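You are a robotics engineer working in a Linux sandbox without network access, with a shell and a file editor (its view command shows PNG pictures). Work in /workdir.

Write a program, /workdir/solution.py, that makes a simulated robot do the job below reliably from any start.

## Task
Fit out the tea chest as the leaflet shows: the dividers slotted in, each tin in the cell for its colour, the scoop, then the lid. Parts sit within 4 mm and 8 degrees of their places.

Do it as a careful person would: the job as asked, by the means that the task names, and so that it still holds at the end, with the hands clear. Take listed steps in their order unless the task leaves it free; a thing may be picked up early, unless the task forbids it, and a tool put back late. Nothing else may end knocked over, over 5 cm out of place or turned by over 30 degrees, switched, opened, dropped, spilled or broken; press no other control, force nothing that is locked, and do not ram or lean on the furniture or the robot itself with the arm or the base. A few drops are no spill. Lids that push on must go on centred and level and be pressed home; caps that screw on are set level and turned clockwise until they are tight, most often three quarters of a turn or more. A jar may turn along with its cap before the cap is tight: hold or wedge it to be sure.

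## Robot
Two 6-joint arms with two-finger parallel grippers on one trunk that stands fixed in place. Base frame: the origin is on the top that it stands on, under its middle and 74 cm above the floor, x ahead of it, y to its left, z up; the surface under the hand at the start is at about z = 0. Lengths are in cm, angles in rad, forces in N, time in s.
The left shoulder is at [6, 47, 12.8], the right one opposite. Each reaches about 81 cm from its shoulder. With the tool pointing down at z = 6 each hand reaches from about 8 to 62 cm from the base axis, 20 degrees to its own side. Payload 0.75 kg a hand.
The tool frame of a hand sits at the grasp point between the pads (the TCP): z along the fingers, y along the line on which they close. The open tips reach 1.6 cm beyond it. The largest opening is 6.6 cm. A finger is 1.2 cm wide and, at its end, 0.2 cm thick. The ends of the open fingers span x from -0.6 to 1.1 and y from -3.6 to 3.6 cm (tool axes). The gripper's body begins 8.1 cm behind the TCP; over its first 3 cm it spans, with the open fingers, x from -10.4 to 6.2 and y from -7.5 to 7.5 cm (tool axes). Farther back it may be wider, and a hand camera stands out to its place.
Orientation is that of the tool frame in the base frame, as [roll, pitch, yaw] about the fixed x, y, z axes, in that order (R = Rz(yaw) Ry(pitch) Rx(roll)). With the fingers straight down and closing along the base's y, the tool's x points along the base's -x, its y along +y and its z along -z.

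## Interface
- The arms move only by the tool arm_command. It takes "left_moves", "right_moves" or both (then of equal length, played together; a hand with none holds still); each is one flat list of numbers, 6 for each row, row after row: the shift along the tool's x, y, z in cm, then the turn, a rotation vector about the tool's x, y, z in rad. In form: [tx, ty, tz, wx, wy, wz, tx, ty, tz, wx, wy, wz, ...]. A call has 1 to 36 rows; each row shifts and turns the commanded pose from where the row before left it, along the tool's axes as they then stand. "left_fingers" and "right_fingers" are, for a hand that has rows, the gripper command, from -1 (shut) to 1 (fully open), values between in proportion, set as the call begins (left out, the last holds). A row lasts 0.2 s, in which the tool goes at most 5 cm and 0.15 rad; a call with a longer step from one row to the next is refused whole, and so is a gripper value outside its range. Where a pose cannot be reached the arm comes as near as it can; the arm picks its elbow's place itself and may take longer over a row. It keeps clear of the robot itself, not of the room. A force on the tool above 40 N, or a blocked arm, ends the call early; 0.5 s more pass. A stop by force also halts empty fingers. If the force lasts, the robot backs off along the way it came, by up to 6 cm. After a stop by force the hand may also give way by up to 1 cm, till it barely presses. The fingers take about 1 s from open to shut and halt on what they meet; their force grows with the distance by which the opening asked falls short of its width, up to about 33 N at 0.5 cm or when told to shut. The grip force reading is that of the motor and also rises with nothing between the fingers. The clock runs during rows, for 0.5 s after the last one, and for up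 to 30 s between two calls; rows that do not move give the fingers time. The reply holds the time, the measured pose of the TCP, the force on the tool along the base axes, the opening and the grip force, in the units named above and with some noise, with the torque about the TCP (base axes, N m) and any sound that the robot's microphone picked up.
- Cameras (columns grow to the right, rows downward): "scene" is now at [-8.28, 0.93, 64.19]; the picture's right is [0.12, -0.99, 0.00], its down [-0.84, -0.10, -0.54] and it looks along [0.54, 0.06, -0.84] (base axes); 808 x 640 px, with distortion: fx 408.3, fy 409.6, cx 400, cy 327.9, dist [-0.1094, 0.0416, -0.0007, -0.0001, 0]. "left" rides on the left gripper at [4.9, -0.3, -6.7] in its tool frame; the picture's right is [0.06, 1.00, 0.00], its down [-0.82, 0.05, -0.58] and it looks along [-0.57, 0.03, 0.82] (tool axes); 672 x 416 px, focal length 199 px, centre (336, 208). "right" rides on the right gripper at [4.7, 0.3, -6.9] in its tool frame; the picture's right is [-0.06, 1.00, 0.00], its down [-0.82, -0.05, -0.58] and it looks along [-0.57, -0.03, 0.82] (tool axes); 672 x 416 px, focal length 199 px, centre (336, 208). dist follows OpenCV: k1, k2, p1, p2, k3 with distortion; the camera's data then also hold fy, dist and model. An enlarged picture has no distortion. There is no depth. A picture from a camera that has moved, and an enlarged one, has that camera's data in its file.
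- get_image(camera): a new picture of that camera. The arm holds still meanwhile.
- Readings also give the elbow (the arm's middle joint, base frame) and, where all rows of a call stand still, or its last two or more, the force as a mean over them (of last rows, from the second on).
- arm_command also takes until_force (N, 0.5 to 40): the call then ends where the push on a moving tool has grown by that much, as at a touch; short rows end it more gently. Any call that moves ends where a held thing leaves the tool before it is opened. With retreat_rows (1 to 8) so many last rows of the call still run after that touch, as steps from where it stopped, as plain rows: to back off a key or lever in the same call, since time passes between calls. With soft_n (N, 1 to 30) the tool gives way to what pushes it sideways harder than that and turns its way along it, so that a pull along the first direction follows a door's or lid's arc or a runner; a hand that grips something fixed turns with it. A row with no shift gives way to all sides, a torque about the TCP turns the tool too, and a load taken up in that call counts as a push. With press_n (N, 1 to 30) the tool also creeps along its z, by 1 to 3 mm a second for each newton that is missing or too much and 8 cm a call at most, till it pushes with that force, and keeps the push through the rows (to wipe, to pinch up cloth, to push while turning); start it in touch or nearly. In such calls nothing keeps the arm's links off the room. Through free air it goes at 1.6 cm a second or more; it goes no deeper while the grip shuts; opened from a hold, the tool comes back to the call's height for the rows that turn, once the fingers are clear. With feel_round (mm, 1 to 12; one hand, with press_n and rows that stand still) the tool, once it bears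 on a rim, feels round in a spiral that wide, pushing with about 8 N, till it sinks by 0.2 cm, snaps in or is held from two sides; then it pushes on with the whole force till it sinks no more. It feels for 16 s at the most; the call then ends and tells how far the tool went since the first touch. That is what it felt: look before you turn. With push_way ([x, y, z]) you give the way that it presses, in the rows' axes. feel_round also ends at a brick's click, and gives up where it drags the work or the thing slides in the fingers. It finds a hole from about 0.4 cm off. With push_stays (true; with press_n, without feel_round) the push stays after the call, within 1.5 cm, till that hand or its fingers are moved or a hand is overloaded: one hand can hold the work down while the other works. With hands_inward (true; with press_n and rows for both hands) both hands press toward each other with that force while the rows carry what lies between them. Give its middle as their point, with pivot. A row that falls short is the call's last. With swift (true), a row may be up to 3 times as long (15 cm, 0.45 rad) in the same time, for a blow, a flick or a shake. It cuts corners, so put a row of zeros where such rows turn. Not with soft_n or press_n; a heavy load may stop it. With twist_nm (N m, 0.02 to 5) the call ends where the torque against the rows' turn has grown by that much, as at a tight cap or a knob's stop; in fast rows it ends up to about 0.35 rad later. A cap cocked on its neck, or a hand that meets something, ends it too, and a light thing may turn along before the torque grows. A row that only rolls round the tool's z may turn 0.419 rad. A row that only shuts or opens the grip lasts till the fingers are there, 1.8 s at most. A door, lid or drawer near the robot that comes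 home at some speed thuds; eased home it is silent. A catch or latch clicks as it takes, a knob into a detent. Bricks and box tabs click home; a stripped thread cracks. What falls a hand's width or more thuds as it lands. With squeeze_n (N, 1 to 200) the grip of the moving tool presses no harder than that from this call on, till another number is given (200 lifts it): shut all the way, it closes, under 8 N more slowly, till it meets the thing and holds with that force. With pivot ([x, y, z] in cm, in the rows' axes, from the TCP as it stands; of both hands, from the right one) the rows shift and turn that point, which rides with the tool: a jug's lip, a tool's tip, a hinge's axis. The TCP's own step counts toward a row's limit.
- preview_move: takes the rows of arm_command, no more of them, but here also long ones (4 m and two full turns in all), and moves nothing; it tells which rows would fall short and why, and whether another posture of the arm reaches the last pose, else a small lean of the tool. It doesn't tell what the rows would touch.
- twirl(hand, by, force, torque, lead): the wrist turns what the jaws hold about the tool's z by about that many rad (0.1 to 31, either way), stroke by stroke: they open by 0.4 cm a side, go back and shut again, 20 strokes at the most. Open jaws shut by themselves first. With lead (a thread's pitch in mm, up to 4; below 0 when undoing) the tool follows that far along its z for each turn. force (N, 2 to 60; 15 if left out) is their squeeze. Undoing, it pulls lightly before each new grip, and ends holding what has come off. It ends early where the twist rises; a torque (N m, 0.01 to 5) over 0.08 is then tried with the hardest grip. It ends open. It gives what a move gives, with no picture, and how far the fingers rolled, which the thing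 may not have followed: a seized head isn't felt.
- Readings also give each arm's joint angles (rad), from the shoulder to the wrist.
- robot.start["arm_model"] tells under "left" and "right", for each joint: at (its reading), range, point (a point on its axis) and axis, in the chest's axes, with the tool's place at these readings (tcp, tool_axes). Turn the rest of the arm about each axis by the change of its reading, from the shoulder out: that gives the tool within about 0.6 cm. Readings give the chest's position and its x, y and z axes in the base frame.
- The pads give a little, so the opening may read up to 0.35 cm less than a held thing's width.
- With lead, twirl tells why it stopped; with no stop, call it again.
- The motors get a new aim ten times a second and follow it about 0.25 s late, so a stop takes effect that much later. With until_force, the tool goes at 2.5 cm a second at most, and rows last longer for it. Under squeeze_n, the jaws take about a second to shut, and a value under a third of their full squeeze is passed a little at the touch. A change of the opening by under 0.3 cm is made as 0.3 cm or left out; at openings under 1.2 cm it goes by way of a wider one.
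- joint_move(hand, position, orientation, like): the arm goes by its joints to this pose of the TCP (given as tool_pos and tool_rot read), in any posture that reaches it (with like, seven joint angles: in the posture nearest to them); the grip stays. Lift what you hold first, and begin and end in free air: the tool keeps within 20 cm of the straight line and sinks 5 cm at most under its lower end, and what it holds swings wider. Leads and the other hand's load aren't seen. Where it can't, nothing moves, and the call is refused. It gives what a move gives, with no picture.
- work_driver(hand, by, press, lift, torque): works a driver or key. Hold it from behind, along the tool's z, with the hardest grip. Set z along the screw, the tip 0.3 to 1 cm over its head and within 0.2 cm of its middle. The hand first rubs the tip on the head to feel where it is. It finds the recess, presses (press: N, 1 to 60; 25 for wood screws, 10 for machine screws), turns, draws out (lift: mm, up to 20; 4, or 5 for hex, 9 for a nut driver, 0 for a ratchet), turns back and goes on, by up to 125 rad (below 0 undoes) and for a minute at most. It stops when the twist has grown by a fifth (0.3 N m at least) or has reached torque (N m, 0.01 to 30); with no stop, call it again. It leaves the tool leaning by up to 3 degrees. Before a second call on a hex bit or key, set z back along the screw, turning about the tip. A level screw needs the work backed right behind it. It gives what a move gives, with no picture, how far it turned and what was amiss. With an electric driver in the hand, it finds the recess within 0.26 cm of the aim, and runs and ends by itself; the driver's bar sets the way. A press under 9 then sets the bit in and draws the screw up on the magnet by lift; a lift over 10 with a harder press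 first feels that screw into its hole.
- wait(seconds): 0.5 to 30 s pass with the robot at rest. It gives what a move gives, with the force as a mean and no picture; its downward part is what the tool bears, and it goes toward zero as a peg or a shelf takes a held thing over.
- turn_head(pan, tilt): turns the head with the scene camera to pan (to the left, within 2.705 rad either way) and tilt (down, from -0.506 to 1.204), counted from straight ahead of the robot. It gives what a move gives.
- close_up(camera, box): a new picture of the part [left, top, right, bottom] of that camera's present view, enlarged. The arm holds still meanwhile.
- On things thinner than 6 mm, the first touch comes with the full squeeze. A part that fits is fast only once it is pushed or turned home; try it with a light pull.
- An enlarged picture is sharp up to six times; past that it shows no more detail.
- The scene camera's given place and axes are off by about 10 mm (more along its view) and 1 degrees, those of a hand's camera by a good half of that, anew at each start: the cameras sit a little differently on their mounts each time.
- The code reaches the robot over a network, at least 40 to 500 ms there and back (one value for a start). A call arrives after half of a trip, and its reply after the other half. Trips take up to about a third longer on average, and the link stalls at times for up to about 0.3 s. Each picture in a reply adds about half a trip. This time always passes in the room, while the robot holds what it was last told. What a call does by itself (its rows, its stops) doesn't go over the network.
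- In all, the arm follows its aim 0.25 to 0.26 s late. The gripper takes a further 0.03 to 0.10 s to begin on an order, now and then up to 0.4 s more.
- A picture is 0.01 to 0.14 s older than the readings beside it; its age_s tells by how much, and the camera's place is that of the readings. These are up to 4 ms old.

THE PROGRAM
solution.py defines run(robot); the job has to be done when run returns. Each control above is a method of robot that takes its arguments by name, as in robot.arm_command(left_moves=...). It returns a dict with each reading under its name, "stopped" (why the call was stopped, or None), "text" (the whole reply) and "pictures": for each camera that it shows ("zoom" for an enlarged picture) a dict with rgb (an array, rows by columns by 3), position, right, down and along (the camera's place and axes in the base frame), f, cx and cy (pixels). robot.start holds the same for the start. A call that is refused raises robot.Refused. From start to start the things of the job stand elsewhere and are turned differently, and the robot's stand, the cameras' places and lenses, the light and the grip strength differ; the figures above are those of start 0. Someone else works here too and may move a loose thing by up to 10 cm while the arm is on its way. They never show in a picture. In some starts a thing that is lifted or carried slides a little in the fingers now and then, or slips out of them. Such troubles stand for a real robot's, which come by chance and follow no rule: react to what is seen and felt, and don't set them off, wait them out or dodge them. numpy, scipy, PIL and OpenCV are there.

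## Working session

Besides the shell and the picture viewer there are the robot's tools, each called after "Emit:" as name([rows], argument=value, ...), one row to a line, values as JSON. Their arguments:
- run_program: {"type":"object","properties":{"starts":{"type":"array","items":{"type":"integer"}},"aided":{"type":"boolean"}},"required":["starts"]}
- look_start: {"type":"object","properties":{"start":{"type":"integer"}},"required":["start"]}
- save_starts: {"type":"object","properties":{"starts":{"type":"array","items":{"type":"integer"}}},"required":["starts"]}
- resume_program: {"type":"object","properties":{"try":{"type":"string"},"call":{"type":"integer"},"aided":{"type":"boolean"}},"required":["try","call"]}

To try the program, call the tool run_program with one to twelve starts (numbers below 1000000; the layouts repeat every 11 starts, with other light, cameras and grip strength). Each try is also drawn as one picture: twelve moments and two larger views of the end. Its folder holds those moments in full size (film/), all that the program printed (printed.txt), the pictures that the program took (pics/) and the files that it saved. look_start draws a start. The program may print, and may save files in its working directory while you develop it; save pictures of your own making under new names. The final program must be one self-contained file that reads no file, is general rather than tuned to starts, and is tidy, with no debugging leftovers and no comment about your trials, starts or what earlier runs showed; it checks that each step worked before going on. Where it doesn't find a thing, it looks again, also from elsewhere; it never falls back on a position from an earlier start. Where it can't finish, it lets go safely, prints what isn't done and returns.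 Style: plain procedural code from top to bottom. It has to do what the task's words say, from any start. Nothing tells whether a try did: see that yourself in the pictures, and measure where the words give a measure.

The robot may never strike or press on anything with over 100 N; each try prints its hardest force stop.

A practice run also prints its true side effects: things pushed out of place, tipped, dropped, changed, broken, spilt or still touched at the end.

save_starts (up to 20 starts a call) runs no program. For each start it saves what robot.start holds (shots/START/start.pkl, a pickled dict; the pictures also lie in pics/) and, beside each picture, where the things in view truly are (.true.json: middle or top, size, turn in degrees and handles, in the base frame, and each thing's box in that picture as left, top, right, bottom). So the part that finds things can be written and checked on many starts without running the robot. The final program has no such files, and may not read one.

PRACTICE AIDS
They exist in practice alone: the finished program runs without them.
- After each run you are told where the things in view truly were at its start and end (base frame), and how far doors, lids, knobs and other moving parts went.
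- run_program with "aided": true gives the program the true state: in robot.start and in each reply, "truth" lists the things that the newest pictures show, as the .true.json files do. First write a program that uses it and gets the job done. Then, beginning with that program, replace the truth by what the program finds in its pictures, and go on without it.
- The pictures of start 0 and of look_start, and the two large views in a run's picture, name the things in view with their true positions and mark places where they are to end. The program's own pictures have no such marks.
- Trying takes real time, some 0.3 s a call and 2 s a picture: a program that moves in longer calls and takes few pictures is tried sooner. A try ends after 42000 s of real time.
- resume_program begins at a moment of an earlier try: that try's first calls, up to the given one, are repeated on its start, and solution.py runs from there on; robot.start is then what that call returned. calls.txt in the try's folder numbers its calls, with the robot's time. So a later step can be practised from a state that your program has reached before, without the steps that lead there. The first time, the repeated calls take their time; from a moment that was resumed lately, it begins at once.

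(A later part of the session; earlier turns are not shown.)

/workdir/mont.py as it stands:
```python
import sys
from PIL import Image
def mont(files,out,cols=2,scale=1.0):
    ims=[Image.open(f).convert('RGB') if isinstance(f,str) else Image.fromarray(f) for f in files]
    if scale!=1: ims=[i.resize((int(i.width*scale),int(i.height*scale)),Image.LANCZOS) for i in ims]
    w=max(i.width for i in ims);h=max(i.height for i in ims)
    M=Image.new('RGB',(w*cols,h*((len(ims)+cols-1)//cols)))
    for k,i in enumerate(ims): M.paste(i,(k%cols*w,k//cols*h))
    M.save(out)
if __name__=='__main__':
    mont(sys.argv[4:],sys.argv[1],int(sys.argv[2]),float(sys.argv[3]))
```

Emit:
run_program(starts=[0])

```text
start 0: the program ran to its end; ended at 58 s after 68 calls; force stops 0; side effects: none; picture: runs/004_start0/film.png
truly, at the start (base frame, cm): short divider middle [43.8, -10.9, 2.9], turned 2.0 degrees; short divider middle [43.9, -15.3, 2.9], turned 2.0 degrees; short divider middle [44.0, -19.7, 2.9], turned 2.0 degrees; short divider middle [44.1, -24.1, 2.9], turned 2.0 degrees; long divider middle [45.6, 12.5, 2.9], turned -79.0 degrees; black tea tin middle [36.9, 61.3, 3.1], turned -42.0 degrees; green tea tin middle [42.4, 38.8, 3.1], turned -24.0 degrees; red tea tin middle [43.7, 30.9, 3.1], turned 131.0 degrees; yellow tea tin middle [12.9, 28.2, 3.1], turned -177.0 degrees; blue tea tin middle [29.7, 34.0, 3.1], turned 61.0 degrees; white tea tin middle [54.8, 40.9, 3.1], turned -14.0 degrees; purple tea tin middle [39.2, 50.1, 3.1], turned -91.0 degrees; orange tea tin middle [29.4, 50.2, 3.1], turned 143.0 degrees; tea scoop middle [45.3, -4.8, 1.0], turned -103.0 degrees; chest lid middle [20.5, -22.6, 2.7], turned -122.0 degrees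; tea chest middle [30.5, 10.0, 3.0], turned -90.0 degrees
truly, at the end (base frame, cm): short divider middle [43.8, -10.9, 2.9], turned 2.0 degrees; short divider middle [43.9, -15.3, 2.9], turned 2.0 degrees; short divider middle [44.0, -19.7, 2.9], turned 2.0 degrees; short divider middle [44.1, -24.1, 2.9], turned 2.0 degrees; long divider middle [45.6, 12.5, 2.9], turned -79.0 degrees; black tea tin middle [36.9, 61.3, 3.1], turned -42.0 degrees; green tea tin middle [42.4, 38.8, 3.1], turned -24.0 degrees; red tea tin middle [43.7, 30.9, 3.1], turned 131.0 degrees; yellow tea tin middle [12.9, 28.2, 3.1], turned -177.0 degrees; blue tea tin middle [29.7, 34.0, 3.1], turned 61.0 degrees; white tea tin middle [54.8, 40.9, 3.1], turned -14.0 degrees; purple tea tin middle [39.2, 50.1, 3.1], turned -91.0 degrees; orange tea tin middle [29.4, 50.2, 3.1], turned 143.0 degrees; tea scoop middle [45.3, -4.8, 1.0], turned -103.0 degrees; chest lid middle [20.5, -22.6, 2.7], turned -122.0 degrees; tea chest middle [30.5, 10.0, 3.0], turned -90.0 degrees
 err [ 0.48 -0.07 -0.32] [0.89 0.29 0.03] [2.9, -3.8, 0.7] None [] 0.64
big0 t 48.3 cmd [28.5 15.  14. ] err [ 0.49 -0.12 -0.32] [0.78 0.17 0.03] [2.5, -3.0, 0.7] None [] 0.36
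big0 t 49.1 cmd [30.5 15.  14. ] err [-0.21  0.15 -0.2 ] [0.49 0.   0.09] [-3.3, 3.0, -2.3] None [] 0.34
big1 t 49.9 cmd [30.5 17.  14. ] err [-0.01 -0.28 -0.41] [0.78 0.17 0.09] [3.6, -3.6, 0.5] None [] 0.35
big1 t 50.8 cmd [30.5 15.  14. ] err [ 0.03  0.39 -0.14] [0.49 0.   0.02] [-2.4, 4.4, -1.5] None [] 0.36
big1 t 51.6 cmd [30.5 13.  14. ] err [ 0.    0.49 -0.2 ] [0.49 0.   0.02] [-2.8, 3.7, -1.4] None [] 0.36
big1 t 52.4 cmd [30.5 15.  14. ] err [ 0.01 -0.16 -0.52] [0.89 0.29 0.09] [2.5, -3.1, 0.4] None [] 0.37
big2 t 53.2 cmd [30.5 15.  16. ] err [-0.25  0.2  -1.05] [1.41 0.75 0.08] [0.5, 0.1, -2.1] None [] 0.57
big2 t 54.1 cmd [30.5 15.  14. ] err [-0.09 -0.01  0.14] [ 0.32 -0.17  0.09] [1.0, -1.4, -0.2] None [] 0.36
big2 t 54.9 cmd [30.5 15.  12. ] err [-0.05 -0.06  0.56] [-0.09 -0.52  0.09] [0.4, -0.9, 1.3] None [] 0.35
big2 t 55.7 cmd [30.5 15.  14. ] err [-0.2   0.17 -0.67] [1.12 0.4  0.09] [-1.3, 1.6, -2.5] None [] 0.35
{'stopped': None, 'text': 'left hand would fall short: row 1 (row 1: the arm is stretched; short by 11.0 cm and 0.0 rad; no clear posture reaches the last pose from here)', 'left hand would fall short': 'row 1 (row 1: the arm is stretched; short by 11.0 cm and 0.0 rad; no clear posture reaches the last pose from here)', 'pictures': {}}
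taken dict_keys(['stopped', 'text', 'taken', 'pictures']) 0.37295079231262207
2.00 times; it has an f, cx and cy of its own dict_keys(['stopped', 'text', '2.00 times; it has an f, cx and cy of its own', 'pictures']) 0.3287384510040283
time_s: 57.8
left_tool_pos: [30.3, 15.17, 13.37]
left_tool_rot: [3.122, -0.007, -3.14]
left_wrist_force: [-1.1, 1.6, -2.7]
left_mean force: [-1.1, 1.41, -1.91]
left_moment: [-0.01, -0.06, 0.05]
left_finger_gap: 6.6
left_grasp_force: 0.0
left_joint angles: [0.922, 0.188, 0.0, 1.646, -0.005, 1.328, 0.923]
left_elbow: [12.89, 37.9, 41.2]
right_tool_pos: [39.42, -46.99, 20.18]
right_tool_rot: [-3.142, -0.021, -3.136]
right_wrist_force: [-0.5, 0.1, -0.7]
right_mean force: [-1.36, 0.18, -0.56]
right_moment: [0.01, -0.07, -0.02]
right_finger_gap: 6.6
right_grasp_force: 0.0
right_joint angles: [0.0, -0.065, 0.0, 1.735, 0.0, 1.494, -0.005]
right_elbow: [10.0, -47.0, 43.11]
chest position: [0.01, 0.01, 12.81]
chest axes: [[1.0, 0.0, 0.0], [0.0, 1.0, 0.0], [0.0, 0.0, 1.0]]
head pan, tilt: [0.119, 1.002]
```

```bash
cd /workdir; grep -a -E "^(first|still|ax|big)" runs/004_start0/printed.txt | cut -c1-110 | head -60; ls runs/004_start0/pics; P=runs/004_start0/pics; python3 mont.py pics/a.png 2 1 $(ls $P/0[1-9]*.png)
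```

```text
first t 2.4 cmd [30.5 15.  14. ] err [0.1  0.37 0.02] [0.49 0.   0.09] [-2.2, 2.6, -0.5] None [] 1.03
still t 3.7 cmd [30.5 15.  14. ] err [ 0.14  0.31 -0.06] [0.49 0.   0.09] [-1.2, 3.4, -0.8] None [] 0.51
still t 4.9 cmd [30.5 15.  14. ] err [ 0.14  0.31 -0.06] [0.49 0.   0.09] [-2.7, 3.2, -1.6] None [] 0.48
still t 6.2 cmd [30.5 15.  14. ] err [ 0.14  0.31 -0.06] [0.49 0.   0.09] [-1.4, 1.7, -1.2] None [] 0.48
ax0 t 7.0 cmd [30.6 15.  14. ] err [ 0.04  0.31 -0.06] [0.49 0.   0.09] [-2.8, 2.2, -0.9] None [] 0.65
ax0 t 7.8 cmd [30.7 15.  14. ] err [-0.    0.23 -0.12] [0.49 0.   0.09] [-2.5, 4.7, -1.0] None [] 0.35
ax0 t 8.6 cmd [30.8 15.  14. ] err [-0.1   0.23 -0.08] [0.49 0.   0.09] [-2.2, 3.6, -1.1] None [] 0.33
ax0 t 9.5 cmd [30.9 15.  14. ] err [-0.2   0.23 -0.08] [0.49 0.   0.09] [-2.6, 3.5, -2.4] None [] 0.34
ax0 t 10.3 cmd [31. 15. 14.] err [-0.29  0.21 -0.15] [0.61 0.   0.09] [-2.5, 3.3, -1.3] None [] 0.34
ax0 t 11.1 cmd [31.1 15.  14. ] err [-0.27  0.09 -0.15] [0.49 0.   0.09] [-2.6, 3.5, -1.1] None [] 0.35
ax0 t 11.9 cmd [31. 15. 14.] err [-0.17  0.09 -0.15] [0.49 0.   0.02] [-2.0, 2.8, -0.3] None [] 0.34
ax0 t 12.8 cmd [30.9 15.  14. ] err [-0.07  0.09 -0.15] [0.49 0.   0.02] [-1.4, 2.2, -2.1] None [] 0.61
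ax0 t 13.6 cmd [30.8 15.  14. ] err [ 0.03  0.09 -0.15] [0.49 0.   0.02] [-1.0, 1.3, -0.7] None [] 0.34
ax0 t 14.4 cmd [30.7 15.  14. ] err [ 0.13  0.09 -0.15] [0.49 0.   0.02] [0.8, -1.3, 0.6] None [] 0.35
ax0 t 15.2 cmd [30.6 15.  14. ] err [ 0.23  0.09 -0.15] [0.49 0.   0.02] [1.7, -1.2, 1.6] None [] 0.34
ax0 t 16.1 cmd [30.5 15.  14. ] err [ 0.34  0.09 -0.15] [0.49 0.   0.02] [1.6, -1.3, 0.7] None [] 0.34
ax0 t 16.9 cmd [30.4 15.  14. ] err [ 0.42  0.09 -0.18] [0.49 0.   0.09] [2.5, -2.8, 0.8] None [] 0.35
ax0 t 17.7 cmd [30.3 15.  14. ] err [ 0.37  0.06 -0.28] [0.61 0.12 0.09] [2.2, -2.6, 0.7] None [] 0.35
ax0 t 18.5 cmd [30.4 15.  14. ] err [ 0.27  0.06 -0.29] [0.61 0.12 0.09] [2.7, -3.2, 1.0] None [] 0.57
ax0 t 19.4 cmd [30.5 15.  14. ] err [ 0.16  0.08 -0.31] [0.61 0.12 0.09] [1.3, -1.1, -0.6] None [] 0.35
ax1 t 20.2 cmd [30.5 15.1 14. ] err [ 0.16 -0.03 -0.33] [0.61 0.12 0.09] [1.0, -2.9, 0.8] None [] 0.33
ax1 t 21.0 cmd [30.5 15.2 14. ] err [ 0.12 -0.11 -0.45] [0.72 0.12 0.09] [2.5, -4.4, 0.6] None [] 0.33
ax1 t 21.8 cmd [30.5 15.3 14. ] err [ 0.12 -0.2  -0.45] [0.72 0.12 0.09] [2.6, -4.2, 0.4] None [] 0.33
ax1 t 22.7 cmd [30.5 15.4 14. ] err [ 0.09 -0.24 -0.47] [0.78 0.23 0.09] [2.6, -4.4, -1.0] None [] 0.34
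ax1 t 23.5 cmd [30.5 15.5 14. ] err [ 0.09 -0.34 -0.47] [0.78 0.23 0.09] [2.7, -4.5, 0.0] None [] 0.34
ax1 t 24.3 cmd [30.5 15.6 14. ] err [ 0.08 -0.42 -0.43] [0.66 0.23 0.03] [3.2, -5.1, 0.1] None [] 0.57
ax1 t 25.1 cmd [30.5 15.5 14. ] err [ 0.08 -0.32 -0.42] [0.66 0.23 0.03] [1.5, -3.0, -0.6] None [] 0.34
ax1 t 26.0 cmd [30.5 15.4 14. ] err [ 0.08 -0.22 -0.42] [0.66 0.23 0.03] [1.6, -3.1, 0.2] None [] 0.33
ax1 t 26.8 cmd [30.5 15.3 14. ] err [ 0.08 -0.12 -0.42] [0.66 0.23 0.03] [2.3, -2.9, 1.1] None [] 0.35
ax1 t 27.6 cmd [30.5 15.2 14. ] err [ 0.08 -0.02 -0.42] [0.66 0.23 0.03] [1.9, -3.2, 1.0] None [] 0.35
ax1 t 28.5 cmd [30.5 15.1 14. ] err [ 0.05  0.11 -0.42] [ 0.78  0.17 -0.04] [-0.3, 0.2, -1.2] None [] 0.35
ax1 t 29.3 cmd [30.5 15.  14. ] err [ 0.03  0.24 -0.41] [ 0.89  0.29 -0.04] [-1.5, 2.2, -2.1] None [] 0.34
ax1 t 30.1 cmd [30.5 14.9 14. ] err [ 0.12  0.24 -0.25] [0.66 0.11 0.03] [-3.1, 3.7, -1.0] None [] 0.6
ax1 t 30.9 cmd [30.5 14.8 14. ] err [ 0.13  0.32 -0.23] [0.61 0.11 0.03] [-0.6, 2.9, -0.8] None [] 0.35
ax1 t 31.8 cmd [30.5 14.9 14. ] err [ 0.13  0.22 -0.23] [0.61 0.11 0.03] [-1.6, 1.9, -1.1] None [] 0.35
ax1 t 32.6 cmd [30.5 15.  14. ] err [ 0.16  0.06 -0.24] [ 0.38 -0.11  0.03] [-0.1, -0.6, 0.4] None [] 0.35
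ax2 t 33.4 cmd [30.5 15.  14.1] err [ 0.13  0.1  -0.34] [0.61 0.   0.03] [-0.1, 1.0, -0.2] None [] 0.35
ax2 t 34.2 cmd [30.5 15.  14.2] err [ 0.11  0.15 -0.43] [0.72 0.11 0.03] [0.2, -0.1, -1.4] None [] 0.35
ax2 t 35.1 cmd [30.5 15.  14.3] err [ 0.08  0.2  -0.53] [ 0.78  0.17 -0.04] [0.5, 0.4, -0.9] None [] 0.35
ax2 t 35.9 cmd [30.5 15.  14.4] err [ 0.01  0.24 -0.56] [1.01 0.4  0.03] [-0.2, 1.3, -1.7] None [] 0.57
ax2 t 36.7 cmd [30.5 15.  14.5] err [-0.01  0.26 -0.63] [ 1.12  0.4  -0.04] [-0.7, 0.9, -2.4] None [] 0.34
ax2 t 37.5 cmd [30.5 15.  14.6] err [ 0.    0.28 -0.72] [ 1.18  0.52 -0.04] [-0.8, 1.2, -1.4] None [] 0.34
ax2 t 38.4 cmd [30.5 15.  14.5] err [ 0.    0.28 -0.62] [ 1.18  0.52 -0.04] [0.0, -1.0, -1.9] None [] 0.33
ax2 t 39.2 cmd [30.5 15.  14.4] err [ 0.03  0.22 -0.53] [ 1.01  0.29 -0.04] [0.3, -1.6, -0.5] None [] 0.33
ax2 t 40.0 cmd [30.5 15.  14.3] err [ 0.03  0.21 -0.43] [ 1.01  0.29 -0.04] [1.1, -0.6, -1.0] None [] 0.33
ax2 t 40.9 cmd [30.5 15.  14.2] err [ 0.06  0.18 -0.33] [0.78 0.17 0.03] [0.7, 0.3, -0.3] None [] 0.34
ax2 t 41.7 cmd [30.5 15.  14.1] err [ 0.16  0.09 -0.23] [ 0.49 -0.   -0.03] [1.6, -1.7, 0.2] None [] 0.62
ax2 t 42.5 cmd [30.5 15.  14. ] err [ 0.2   0.04 -0.13] [ 0.43 -0.11 -0.03] [1.7, -2.4, 0.5] None [] 0.33
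ax2 t 43.3 cmd [30.5 15.  13.9] err [ 0.24 -0.02 -0.04] [ 0.32 -0.23 -0.02] [0.2, -1.8, 1.6] None [] 0.34
ax2 t 44.1 cmd [30.5 15.  13.8] err [ 0.21  0.   -0.03] [ 0.32 -0.23 -0.02] [2.0, -1.6, 1.4] None [] 0.33
ax2 t 45.0 cmd [30.5 15.  13.9] err [ 0.21  0.   -0.13] [ 0.32 -0.23 -0.02] [0.7, -0.7, 0.9] None [] 0.34
ax2 t 45.8 cmd [30.5 15.  14. ] err [ 0.17  0.08 -0.24] [ 0.49 -0.   -0.03] [0.2, 0.1, -0.4] None [] 0.34
big0 t 46.6 cmd [32.5 15.  14. ] err [-0.31  0.03 -0.06] [0.49 0.   0.09] [-2.3, 3.2, -0.4] None [] 0.36
big0 t 47.5 cmd [30.5 15.  14. ] err [ 0.48 -0.07 -0.32] [0.89 0.29 0.03] [2.9, -3.8, 0.7] None [] 0.64
big0 t 48.3 cmd [28.5 15.  14. ] err [ 0.49 -0.12 -0.32] [0.78 0.17 0.03] [2.5, -3.0, 0.7] None [] 0.36
big0 t 49.1 cmd [30.5 15.  14. ] err [-0.21  0.15 -0.2 ] [0.49 0.   0.09] [-3.3, 3.0, -2.3] None [] 0.34
big1 t 49.9 cmd [30.5 17.  14. ] err [-0.01 -0.28 -0.41] [0.78 0.17 0.09] [3.6, -3.6, 0.5] None [] 0.35
big1 t 50.8 cmd [30.5 15.  14. ] err [ 0.03  0.39 -0.14] [0.49 0.   0.02] [-2.4, 4.4, -1.5] None [] 0.36
big1 t 51.6 cmd [30.5 13.  14. ] err [ 0.    0.49 -0.2 ] [0.49 0.   0.02] [-2.8, 3.7, -1.4] None [] 0.36
big1 t 52.4 cmd [30.5 15.  14. ] err [ 0.01 -0.16 -0.52] [0.89 0.29 0.09] [2.5, -3.1, 0.4] None [] 0.37
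000_left.json
000_left.png
000_right.json
000_right.png
000_scene.json
000_scene.png
075_left.json
075_left.png
076_zoom.json
076_zoom.png
```

View /workdir/pics/a.png

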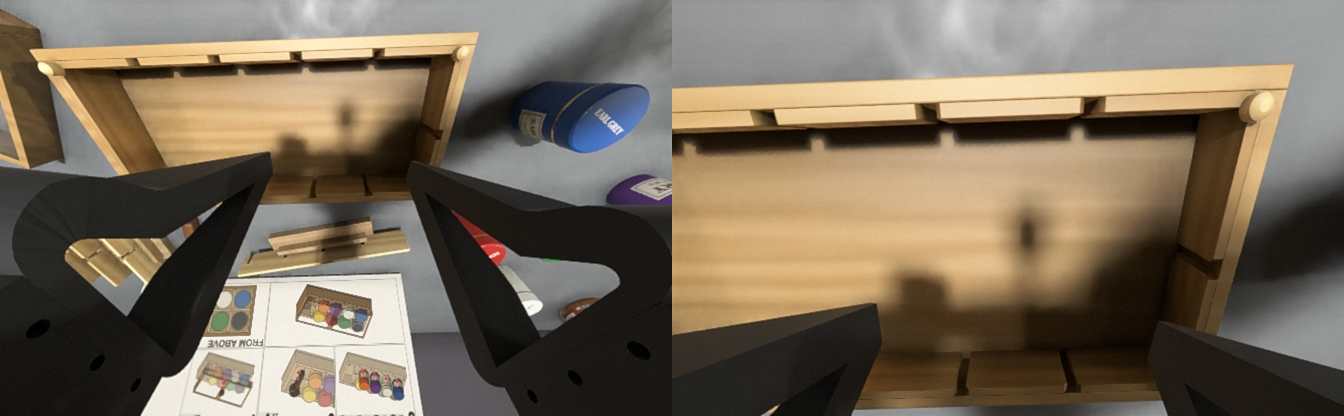

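```bash
cd /workdir; mkdir -p dev; cat > dev/kin0.py <<'EOF'
import numpy as np, pickle, time
from scipy.spatial.transform import Rotation as Ro
J=[0,1,3,4,5,6]
def rot(w): return Ro.from_rotvec(w).as_matrix()
def rv(R): return Ro.from_matrix(R).as_rotvec()
def frame(R,p):
    T=np.eye(4);T[:3,:3]=R;T[:3,3]=p;return T
def pose(r,h): return frame(Ro.from_euler('xyz',r[h+'_tool_rot']).as_matrix(),r[h+'_tool_pos'])
def model(start,h):
    m=start['arm_model'][h];o=np.array(start['chest position'])
    ax=np.array(m['axis'])[J];ax/=np.linalg.norm(ax,axis=1)[:,None]
    R=Ro.from_matrix(np.array(m['tool_axes']).T).as_matrix()
    return dict(at=np.array(m['at'])[J],ax=ax,pt=np.array(m['point'])[J]+o,T=frame(R,np.array(m['tcp'])+o),rng=np.array(m['range'])[J])
def fk(m,q,jac=False):
    G=np.eye(4);A=[];P=[]
    for a,p,d in zip(m['ax'],m['pt'],q-m['at']):
        A.append(G[:3,:3]@a);P.append(G[:3,:3]@p+G[:3,3])
        R=rot(a*d);G=G@frame(R,p-R@p)
    T=G@m['T']
    if jac:
        A=np.array(A);P=np.array(P)
        return T,np.vstack([np.cross(A,T[:3,3]-P).T,A.T]),P
    return T
def ik(m,T,q):
    q=q.copy()
    for i in range(60):
        F,Jc,_=fk(m,q,True);e=np.r_[T[:3,3]-F[:3,3],20*rv(T[:3,:3]@F[:3,:3].T)]
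        if np.linalg.norm(e)<1e-3:break
        Jc[3:]*=20;d=np.linalg.solve(Jc.T@Jc+1e-2*np.eye(6),Jc.T@e)
        q+=d*min(1,0.4/np.abs(d).max())
    return q,np.linalg.norm(e)
def rows(A,B,step=2.5,turn=0.12):
    d=B[:3,3]-A[:3,3];w=rv(A[:3,:3].T@B[:3,:3])
    n=int(max(1,np.ceil(np.linalg.norm(d)/step),np.ceil(np.linalg.norm(w)/turn)))
    out=[];R=A[:3,:3]
    for i in range(n):
        out+=list(R.T@d/n)+list(w/n);R=R@rot(w/n)
    return [float(v) for v in out]
DOWN=np.diag([-1.,1,-1])
def down(p,yaw=0,tilt=0):
    return frame(rot([0,0,np.radians(yaw)])@rot([0,-np.radians(tilt),0])@DOWN,p)
EOF
cat dev/kin0.py > solution.py; cat >> solution.py <<'EOF'
def run(robot):
    S=robot.start;C={h:pose(S,h) for h in('left','right')};log=[]
    ch=[t for t in S['truth'] if t['name']=='tea chest']
    cy=ch[0]['centre'][1] if ch else 0
    def go(h,B,pic=True):
        rr=rows(C[h],B)
        while rr:
            r=robot.arm_command(**{h+'_moves':rr[:216]});rr=rr[216:]
        C[h]=B.copy()
        e=dict(h=h,C=B.copy(),r={k:v for k,v in r.items() if k not in('pictures','truth')})
        if pic: e['p']=robot.get_image(camera=h)['pictures'][h]
        log.append(e)
    rng=np.random.default_rng(1)
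    go('right',down([30,-40,22]),False);go('left',down([30,35,22]),False)
    for h,s in(('left',1),('right',-1)):
        m=model(S,h)
        n=0
        while n<16:
            B=down([rng.uniform(20,36),cy+s*rng.uniform(-4,16),rng.uniform(11,20)],-s*rng.uniform(-15,95),rng.uniform(-5,25))
            q,e=ik(m,B,m['at'])
            if e>0.01 or q[2]<0.35: continue
            go(h,B);n+=1
        go(h,down([30,s*40,22]),False)
    pickle.dump((dict((k,v) for k,v in S.items() if k!='pictures'),log),open('log.pkl','wb'))
EOF
```

```text
(no output)
```

Emit:
run_program(starts=[2,6,9], aided=true)

```text
start 2: the program ran to its end; ended at 87 s after 68 calls; force stops 0; side effects: none; picture: runs/005_start2/film.png
truly, at the start (base frame, cm): short divider middle [43.9, -23.0, 2.9], turned 2.0 degrees; short divider middle [44.1, -27.4, 2.9], turned 2.0 degrees; short divider middle [44.3, -31.8, 2.9], turned 2.0 degrees; short divider middle [44.4, -36.2, 2.9], turned 2.0 degrees; long divider middle [40.7, 3.4, 2.9], turned -91.0 degrees; black tea tin middle [29.8, 28.9, 3.1], turned 162.0 degrees; green tea tin middle [9.2, 24.1, 3.1], turned 23.0 degrees; red tea tin middle [56.7, 31.1, 3.1], turned 34.0 degrees; yellow tea tin middle [30.0, 20.2, 3.1], turned -144.0 degrees; blue tea tin middle [16.3, 3.0, 3.1], turned -38.0 degrees; white tea tin middle [16.2, 14.8, 3.1], turned -43.0 degrees; purple tea tin middle [42.4, 27.9, 3.1], turned -16.0 degrees; orange tea tin middle [53.5, 41.2, 3.1], turned -69.0 degrees; tea scoop middle [43.9, -13.9, 1.0], turned -83.0 degrees; chest lid middle [24.1, -37.7, 2.7], turned 120.0 degrees; tea chest middle [30.5, 0.0, 3.0], turned -90.0 degrees
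truly, at the end (base frame, cm): short divider middle [43.9, -23.0, 2.9], turned 2.0 degrees; short divider middle [44.1, -27.4, 2.9], turned 2.0 degrees; short divider middle [44.3, -31.8, 2.9], turned 2.0 degrees; short divider middle [44.4, -36.2, 2.9], turned 2.0 degrees; long divider middle [40.7, 3.4, 2.9], turned -91.0 degrees; black tea tin middle [29.8, 28.9, 3.1], turned 162.0 degrees; green tea tin middle [9.2, 24.1, 3.1], turned 23.0 degrees; red tea tin middle [56.7, 31.1, 3.1], turned 34.0 degrees; yellow tea tin middle [30.0, 20.2, 3.1], turned -144.0 degrees; blue tea tin middle [16.3, 3.0, 3.1], turned -38.0 degrees; white tea tin middle [16.2, 14.8, 3.1], turned -43.0 degrees; purple tea tin middle [42.4, 27.9, 3.1], turned -16.0 degrees; orange tea tin middle [53.5, 41.2, 3.1], turned -69.0 degrees; tea scoop middle [43.9, -13.9, 1.0], turned -83.0 degrees; chest lid middle [24.1, -37.7, 2.7], turned 120.0 degrees; divider stand middle [44.2, -29.6, 1.2], turned -88.0 degrees

start 6: the program ran to its end; ended at 84 s after 68 calls; force stops 0; side effects: none; picture: runs/005_start6/film.png
truly, at the start (base frame, cm): short divider middle [43.7, -23.5, 2.9], turned 7.0 degrees; short divider middle [44.2, -27.9, 2.9], turned 7.0 degrees; short divider middle [44.7, -32.3, 2.9], turned 7.0 degrees; short divider middle [45.2, -36.7, 2.9], turned 7.0 degrees; long divider middle [46.0, 1.6, 2.9], turned -83.0 degrees; black tea tin middle [30.7, 35.8, 3.1], turned -98.0 degrees; green tea tin middle [20.3, 36.4, 3.1], turned -31.0 degrees; red tea tin middle [32.2, 25.3, 3.1], turned 126.0 degrees; yellow tea tin middle [58.5, 21.6, 3.1], turned 169.0 degrees; blue tea tin middle [43.4, 27.0, 3.1], turned 85.0 degrees; white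 tea tin middle [45.8, 19.0, 3.1], turned -131.0 degrees; purple tea tin middle [18.0, 8.8, 3.1], turned -180.0 degrees; orange tea tin middle [41.3, 45.5, 3.1], turned -65.0 degrees; tea scoop middle [45.2, -14.1, 1.0], turned -82.0 degrees; chest lid middle [22.6, -24.4, 2.7], turned 1.0 degrees; tea chest middle [30.5, 0.0, 3.0], turned -90.0 degrees
truly, at the end (base frame, cm): short divider middle [43.7, -23.5, 2.9], turned 7.0 degrees; short divider middle [44.2, -27.9, 2.9], turned 7.0 degrees; short divider middle [44.7, -32.3, 2.9], turned 7.0 degrees; short divider middle [45.2, -36.7, 2.9], turned 7.0 degrees; long divider middle [46.0, 1.6, 2.9], turned -83.0 degrees; black tea tin middle [30.7, 35.8, 3.1], turned -98.0 degrees; green tea tin middle [20.3, 36.4, 3.1], turned -31.0 degrees; red tea tin middle [32.2, 25.3, 3.1], turned 126.0 degrees; yellow tea tin middle [58.5, 21.6, 3.1], turned 169.0 degrees; blue tea tin middle [43.4, 27.0, 3.1], turned 85.0 degrees; white tea tin middle [45.8, 19.0, 3.1], turned -131.0 degrees; purple tea tin middle [18.0, 8.8, 3.1], turned -180.0 degrees; orange tea tin middle [41.3, 45.5, 3.1], turned -65.0 degrees; tea scoop middle [45.2, -14.1, 1.0], turned -82.0 degrees; chest lid middle [22.6, -24.4, 2.7], turned 1.0 degrees; divider stand middle [44.5, -30.1, 1.2], turned -83.0 degrees

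start 9: the program ran to its end; ended at 93 s after 68 calls; force stops 0; side effects: none; picture: runs/005_start9/film.png
truly, at the start (base frame, cm): short divider middle [41.6, -22.6, 2.9], turned -1.0 degrees; short divider middle [41.5, -27.0, 2.9], turned -1.0 degrees; short divider middle [41.4, -31.4, 2.9], turned -1.0 degrees; short divider middle [41.4, -35.8, 2.9], turned -1.0 degrees; long divider middle [46.5, 2.8, 2.9], turned -65.0 degrees; black tea tin middle [35.2, 39.9, 3.1], turned 53.0 degrees; green tea tin middle [20.3, 26.2, 3.1], turned -113.0 degrees; red tea tin middle [42.8, 29.9, 3.1], turned -86.0 degrees; yellow tea tin middle [31.0, 31.7, 3.1], turned 136.0 degrees; blue tea tin middle [48.5, 17.3, 3.1], turned -178.0 degrees; white tea tin middle [50.9, 25.1, 3.1], turned 23.0 degrees; purple tea tin middle [27.3, 47.8, 3.1], turned -48.0 degrees; orange tea tin middle [11.1, 31.4, 3.1], turned 126.0 degrees; tea scoop middle [45.8, -14.8, 1.0], turned -95.0 degrees; chest lid middle [17.7, -25.1, 2.7], turned 170.0 degrees; tea chest middle [30.5, 0.0, 3.0], turned -90.0 degrees
truly, at the end (base frame, cm): short divider middle [41.6, -22.6, 2.9], turned -1.0 degrees; short divider middle [41.5, -27.0, 2.9], turned -1.0 degrees; short divider middle [41.4, -31.4, 2.9], turned -1.0 degrees; short divider middle [41.4, -35.8, 2.9], turned -1.0 degrees; long divider middle [46.5, 2.8, 2.9], turned -65.0 degrees; black tea tin middle [35.2, 39.9, 3.1], turned 53.0 degrees; green tea tin middle [20.3, 26.2, 3.1], turned -113.0 degrees; red tea tin middle [42.8, 29.9, 3.1], turned -86.0 degrees; yellow tea tin middle [31.0, 31.7, 3.1], turned 136.0 degrees; blue tea tin middle [48.5, 17.3, 3.1], turned -178.0 degrees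; white tea tin middle [50.9, 25.1, 3.1], turned 23.0 degrees; purple tea tin middle [27.3, 47.8, 3.1], turned -48.0 degrees; orange tea tin middle [11.1, 31.4, 3.1], turned 126.0 degrees; tea scoop middle [45.8, -14.8, 1.0], turned -95.0 degrees; chest lid middle [17.7, -25.1, 2.7], turned 170.0 degrees; divider stand middle [41.5, -29.2, 1.2], turned -91.0 degrees
```

```bash
cd /workdir; cat > dev/an1.py <<'EOF'
import sys; sys.path.insert(0,'dev'); sys.path.insert(0,'.')
from kin0 import *
np.set_printoptions(precision=1,suppress=True,linewidth=170)
for s in (2,6,9):
    S,log=pickle.load(open(f'runs/005_start{s}/log.pkl','rb'))
    for h in('left','right'):
        m=model(S,h);prev=None;X=[];Y=[];F=[]
        for e in log:
            if e['h']!=h: continue
            qr=np.array(e['r'][h+'_joint angles'])[J]
            M=pose(e['r'],h);qm,_=ik(m,M,qr);qc,_=ik(m,e['C'],qr)
            F.append(qm-qr)
            if prev is not None:
                X.append(qc-prev);Y.append(qm-qc)
                if s==2 and h=='left':print((qc-prev)*1e3,(qm-qc)*1e3,qm.round(1))
            prev=qc
        X=np.array(X);Y=np.array(Y)*1e3
        print(s,h,'fk err',np.abs(F).max(0)*1e3)
        print(' pos',np.array([Y[X[:,j]>0.03,j].mean() for j in range(6)]),np.array([Y[X[:,j]>0.03,j].std() for j in range(6)]))
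        print(' neg',np.array([Y[X[:,j]<-0.03,j].mean() for j in range(6)]),np.array([Y[X[:,j]<-0.03,j].std() for j in range(6)]))
from mont import mont
S,log=pickle.load(open(f'runs/005_start2/log.pkl','rb'))
mont([e['p']['rgb'] for e in log if 'p' in e][::4],'pics/a.png',4,0.6)
EOF
python3 dev/an1.py
```

```text
[  478.2   411.9  -123.8    46.7  -349.8 -1097.9] [ 1.8 -9.5  5.1 -7.3  9.5 14.6] [ 0.9  0.1  1.8  0.   1.2 -0.6]
[  78.   104.4 -226.3  -30.4  254.6  857.9] [-1.7 -5.8  6.6 -8.9  1.3 -4.7] [1.  0.2 1.6 0.  1.4 0.2]
[ -31.5  171.3 -232.2    2.2  -79.1 -490.6] [ 5.9 -7.9 10.7 -7.4  0.9  7.7] [ 1.   0.4  1.3  0.   1.4 -0.3]
[ 184.1  231.9 -407.7  -61.4  219.2 1309.9] [-0.5  0.1 -1.7 -7.7  7.  -1.4] [ 1.2  0.6  0.9 -0.1  1.6  1. ]
[ -217.5  -259.9   459.9   328.8  -491.6 -1803.5] [  5.7  13.6  -0.2 -10.2  -2.   10.9] [ 1.   0.4  1.4  0.3  1.1 -0.8]
[ 202.2  -61.7  159.3 -699.7   57.5 2015.1] [-2.1 -1.4 -0.3 -1.  10.1 -9.3] [ 1.2  0.3  1.5 -0.4  1.2  1.2]
[  -23.6   172.5  -416.2   436.3   173.2 -1353.5] [ 6.3 -7.8 11.5 -9.8  4.2  7.3] [ 1.1  0.5  1.1  0.   1.3 -0.1]
[ -60.8 -413.4  634.3 -313.4 -213.  1037.4] [  6.8  15.1 -10.7  -6.5   5.4  -0.9] [ 1.1  0.1  1.7 -0.3  1.1  0.9]
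[ 134.1  209.7 -337.4  -34.   231.4  304.5] [ -5.3 -12.1  10.2  -2.5   2.6 -13.8] [ 1.2  0.3  1.4 -0.3  1.3  1.2]
[ -253.6     6.3   123.1   328.6   -20.7 -1569.3] [ 4.3 -7.   3.3 -5.2  0.9  8.7] [ 1.   0.3  1.5 -0.   1.3 -0.3]
[ 168.  -322.8  228.2   45.   -45.6   15.4] [ -5.8  11.6 -10.4  -9.9  10.2  -4.5] [ 1.1 -0.   1.8  0.   1.3 -0.3]
[ 117.4  456.4 -529.9  -93.5 -121.5  440.6] [-0.  -2.9  7.7 -6.8  6.2 -5.8] [ 1.2  0.4  1.2 -0.1  1.2  0.1]
[ -62.8 -175.5  283.5   97.3 -174.9 -258.3] [ 11.4  15.3  -8.6 -21.2   6.8  24.1] [ 1.2  0.2  1.5  0.   1.  -0.1]
[  80.9  -53.7  -43.4 -200.4  344.6  861.4] [ 0.1 14.4  8.2 -5.3  2.1 -0.2] [ 1.3  0.2  1.5 -0.2  1.3  0.7]
[ -79.3 -263.2  351.7  211.  -293.3 -903.9] [ 10.1  12.1  -7.9 -14.9   7.3  13.2] [ 1.2 -0.1  1.8  0.   1.  -0.2]
[  16.6  538.5 -703.  -368.4  365.9 1251.3] [10.8  2.5 -0.4 -3.7  4.7 -1.7] [ 1.2  0.5  1.1 -0.3  1.4  1.1]
[-910.2 -813.5  832.5  305.1  151.3 -796.3] [ -3.4   2.1 -10.    6.3  -1.2  -2. ] [ 0.3 -0.4  2.   0.   1.5  0.3]
2 left fk err [1.6 1.8 2.6 1.1 2.3 1.9]
 pos [-1.7 -5.4 -5.6 -9.   3.9 -4.7] [2.5 4.6 5.2 7.4 3.3 4.5]
 neg [ 5.8 10.3  6.4 -5.3  5.5 10.6] [4.4 6.  4.5 2.5 3.9 6.9]
2 right fk err [1.9 1.8 2.7 1.9 2.4 1.9]
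 pos [ -3.2 -11.9   1.4  -5.2  -7.   -5.7] [1.7 6.  8.1 3.6 8.3 6. ]
 neg [ 4.1  7.  15.7 -1.2 -4.3  6.6] [ 6.8  5.5 13.8  2.6  4.4  5.1]
6 left fk err [2.1 1.5 2.  2.  1.6 2.3]
 pos [  0.5  -1.5  -5.4 -14.2  -1.4  -1.9] [2.3 5.1 9.2 8.7 4.6 5.4]
 neg [ 6.5 12.5  9.2 -9.5  5.9 12.7] [ 4.2 11.2  6.5  3.6  4.   7.9]
6 right fk err [1.1 2.  2.3 1.8 1.7 2.7]
 pos [ -0.7 -13.9   0.2  -5.1  -9.8  -3.5] [1.7 5.3 9.9 2.8 4.9 6. ]
 neg [ 3.2  6.9 20.5 -1.5 -1.6  6.1] [ 4.8  8.5 10.4  2.4  4.8  3.2]
9 left fk err [1.5 2.6 2.7 1.7 3.  2.5]
 pos [ -1.8  -4.5  -4.3 -11.3  -1.1  -3.1] [2.7 2.9 7.6 7.7 5.5 2.7]
 neg [ 8.8 11.6  8.7 -8.3  6.1 12.4] [2.9 9.9 5.4 3.4 3.6 5.8]
9 right fk err [1.4 1.7 3.2 2.1 2.8 2.4]
 pos [-2.1 -5.8 -4.9 -6.5 -4.  -5. ] [ 1.2  4.9 10.5  4.1  5.7  3.8]
 neg [ 5.3 13.3  9.  -2.3  1.2  9.4] [3.1 8.3 7.9 2.  5.4 2.8]
```

View /workdir/pics/a.png

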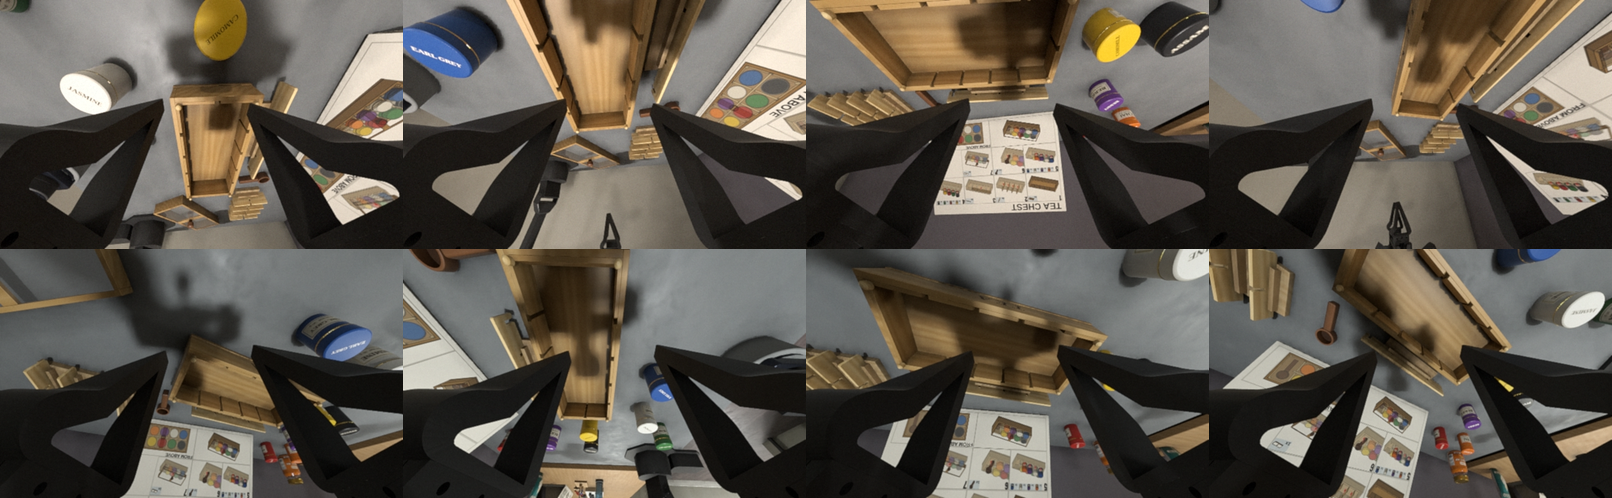

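```bash
cd /workdir; cat > dev/vis0.py <<'EOF'
import numpy as np, json, cv2
from PIL import Image
from scipy.optimize import least_squares
from kin0 import *
def load(f):
    p=json.load(open(f[:-4]+'.json'));p={k:(np.array(v) if isinstance(v,list) else v) for k,v in p.items()};p['rgb']=np.array(Image.open(f).convert('RGB'));return p
def camT(p):
    return frame(Ro.from_matrix(np.array([p['right'],p['down'],p['along']]).T).as_matrix(),p['position'])
def proj(p,T,X):
    c=(np.asarray(X,float)-T[:3,3])@T[:3,:3]
    return c[...,:2]/c[...,2:]*p['f']+[p['cx'],p['cy']]
def back(p,T,uv,z):
    uv=np.atleast_2d(np.asarray(uv,float));d=np.c_[(uv-[p['cx'],p['cy']])/p['f'],np.ones(len(uv))]@T[:3,:3].T
    return T[:3,3]+d*((z-T[2,3])/d[:,2])[:,None]
def rectify(p,T,O,ex,ey,xr,yr,s):
    xs=np.arange(xr[0],xr[1],1/s);ys=np.arange(yr[0],yr[1],1/s)
    X=np.array(O)+xs[None,:,None]*np.array(ex)+ys[:,None,None]*np.array(ey)
    uv=proj(p,T,X).astype(np.float32)
    im=cv2.remap(p['rgb'],uv[...,0],uv[...,1],cv2.INTER_CUBIC)
    for x in np.arange(np.ceil(xr[0]*2)/2,xr[1],0.5):
        u=int(round((x-xr[0])*s));cv2.line(im,(u,0),(u,14 if x%1==0 else 7),(0,255,255),1)
        if x%1==0: cv2.putText(im,'%g'%x,(u+2,24),0,0.35,(0,255,255),1)
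    for y in np.arange(np.ceil(yr[0]*2)/2,yr[1],0.5):
        u=int(round((y-yr[0])*s));cv2.line(im,(0,u),(14 if y%1==0 else 7,u),(0,255,255),1)
        if y%1==0: cv2.putText(im,'%g'%y,(16,u+4),0,0.35,(0,255,255),1)
    return im
EOF
cat > dev/an2.py <<'EOF'
import sys; sys.path.insert(0,'dev'); sys.path.insert(0,'.')
from vis0 import *
from mont import mont
np.set_printoptions(precision=2,suppress=True,linewidth=170)
p=load('runs/003_start0/pics/006_zoom.png');T0=camT(p)
uv=np.array([(111,197),(763,257),(749,509),(38,434),(60,499),(739,569)])
def pts(h): return np.array([(6,13.8,h),(6,-13.8,h),(-6,-13.8,h),(-6,13.8,h),(-6.1,13.9,0),(-6.1,-13.9,0)])+[30.5,10,0]
def Tm(x): return frame(rot(x[:3])@T0[:3,:3],T0[:3,3]+x[3:6])
r=least_squares(lambda x:np.r_[(proj(p,Tm(x),pts(x[6]))-uv).ravel(),x[:3]/0.015,x[3:6]/1],np.r_[np.zeros(6),5])
print(r.x,np.degrees(r.x[:3]),r.fun)
T=Tm(r.x);h=r.x[6]
a=rectify(p,T,[30.5,10,h],[0,-1,0],[-1,0,0],(-14.5,14.5),(-6.8,6.8),52)
b=rectify(p,T,[30.5+5.1,10,0],[0,-1,0],[0,0,-1],(-14.5,14.5),(-6.5,0.3),52)
Image.fromarray(np.vstack([a,b])).save('pics/a.png')
pickle.dump(T,open('dev/T003.pkl','wb'))
EOF
python3 dev/an2.py
```

```text
[-0.01 -0.01 -0.01 -1.69 -0.12  0.64  4.79] [-0.43 -0.48 -0.38] [ 0.57 -1.09  0.23  0.51 -0.06 -0.78 -0.79  1.59  0.35 -0.37 -0.22  0.12 -0.5  -0.56 -0.45 -1.69 -0.12  0.64]
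```

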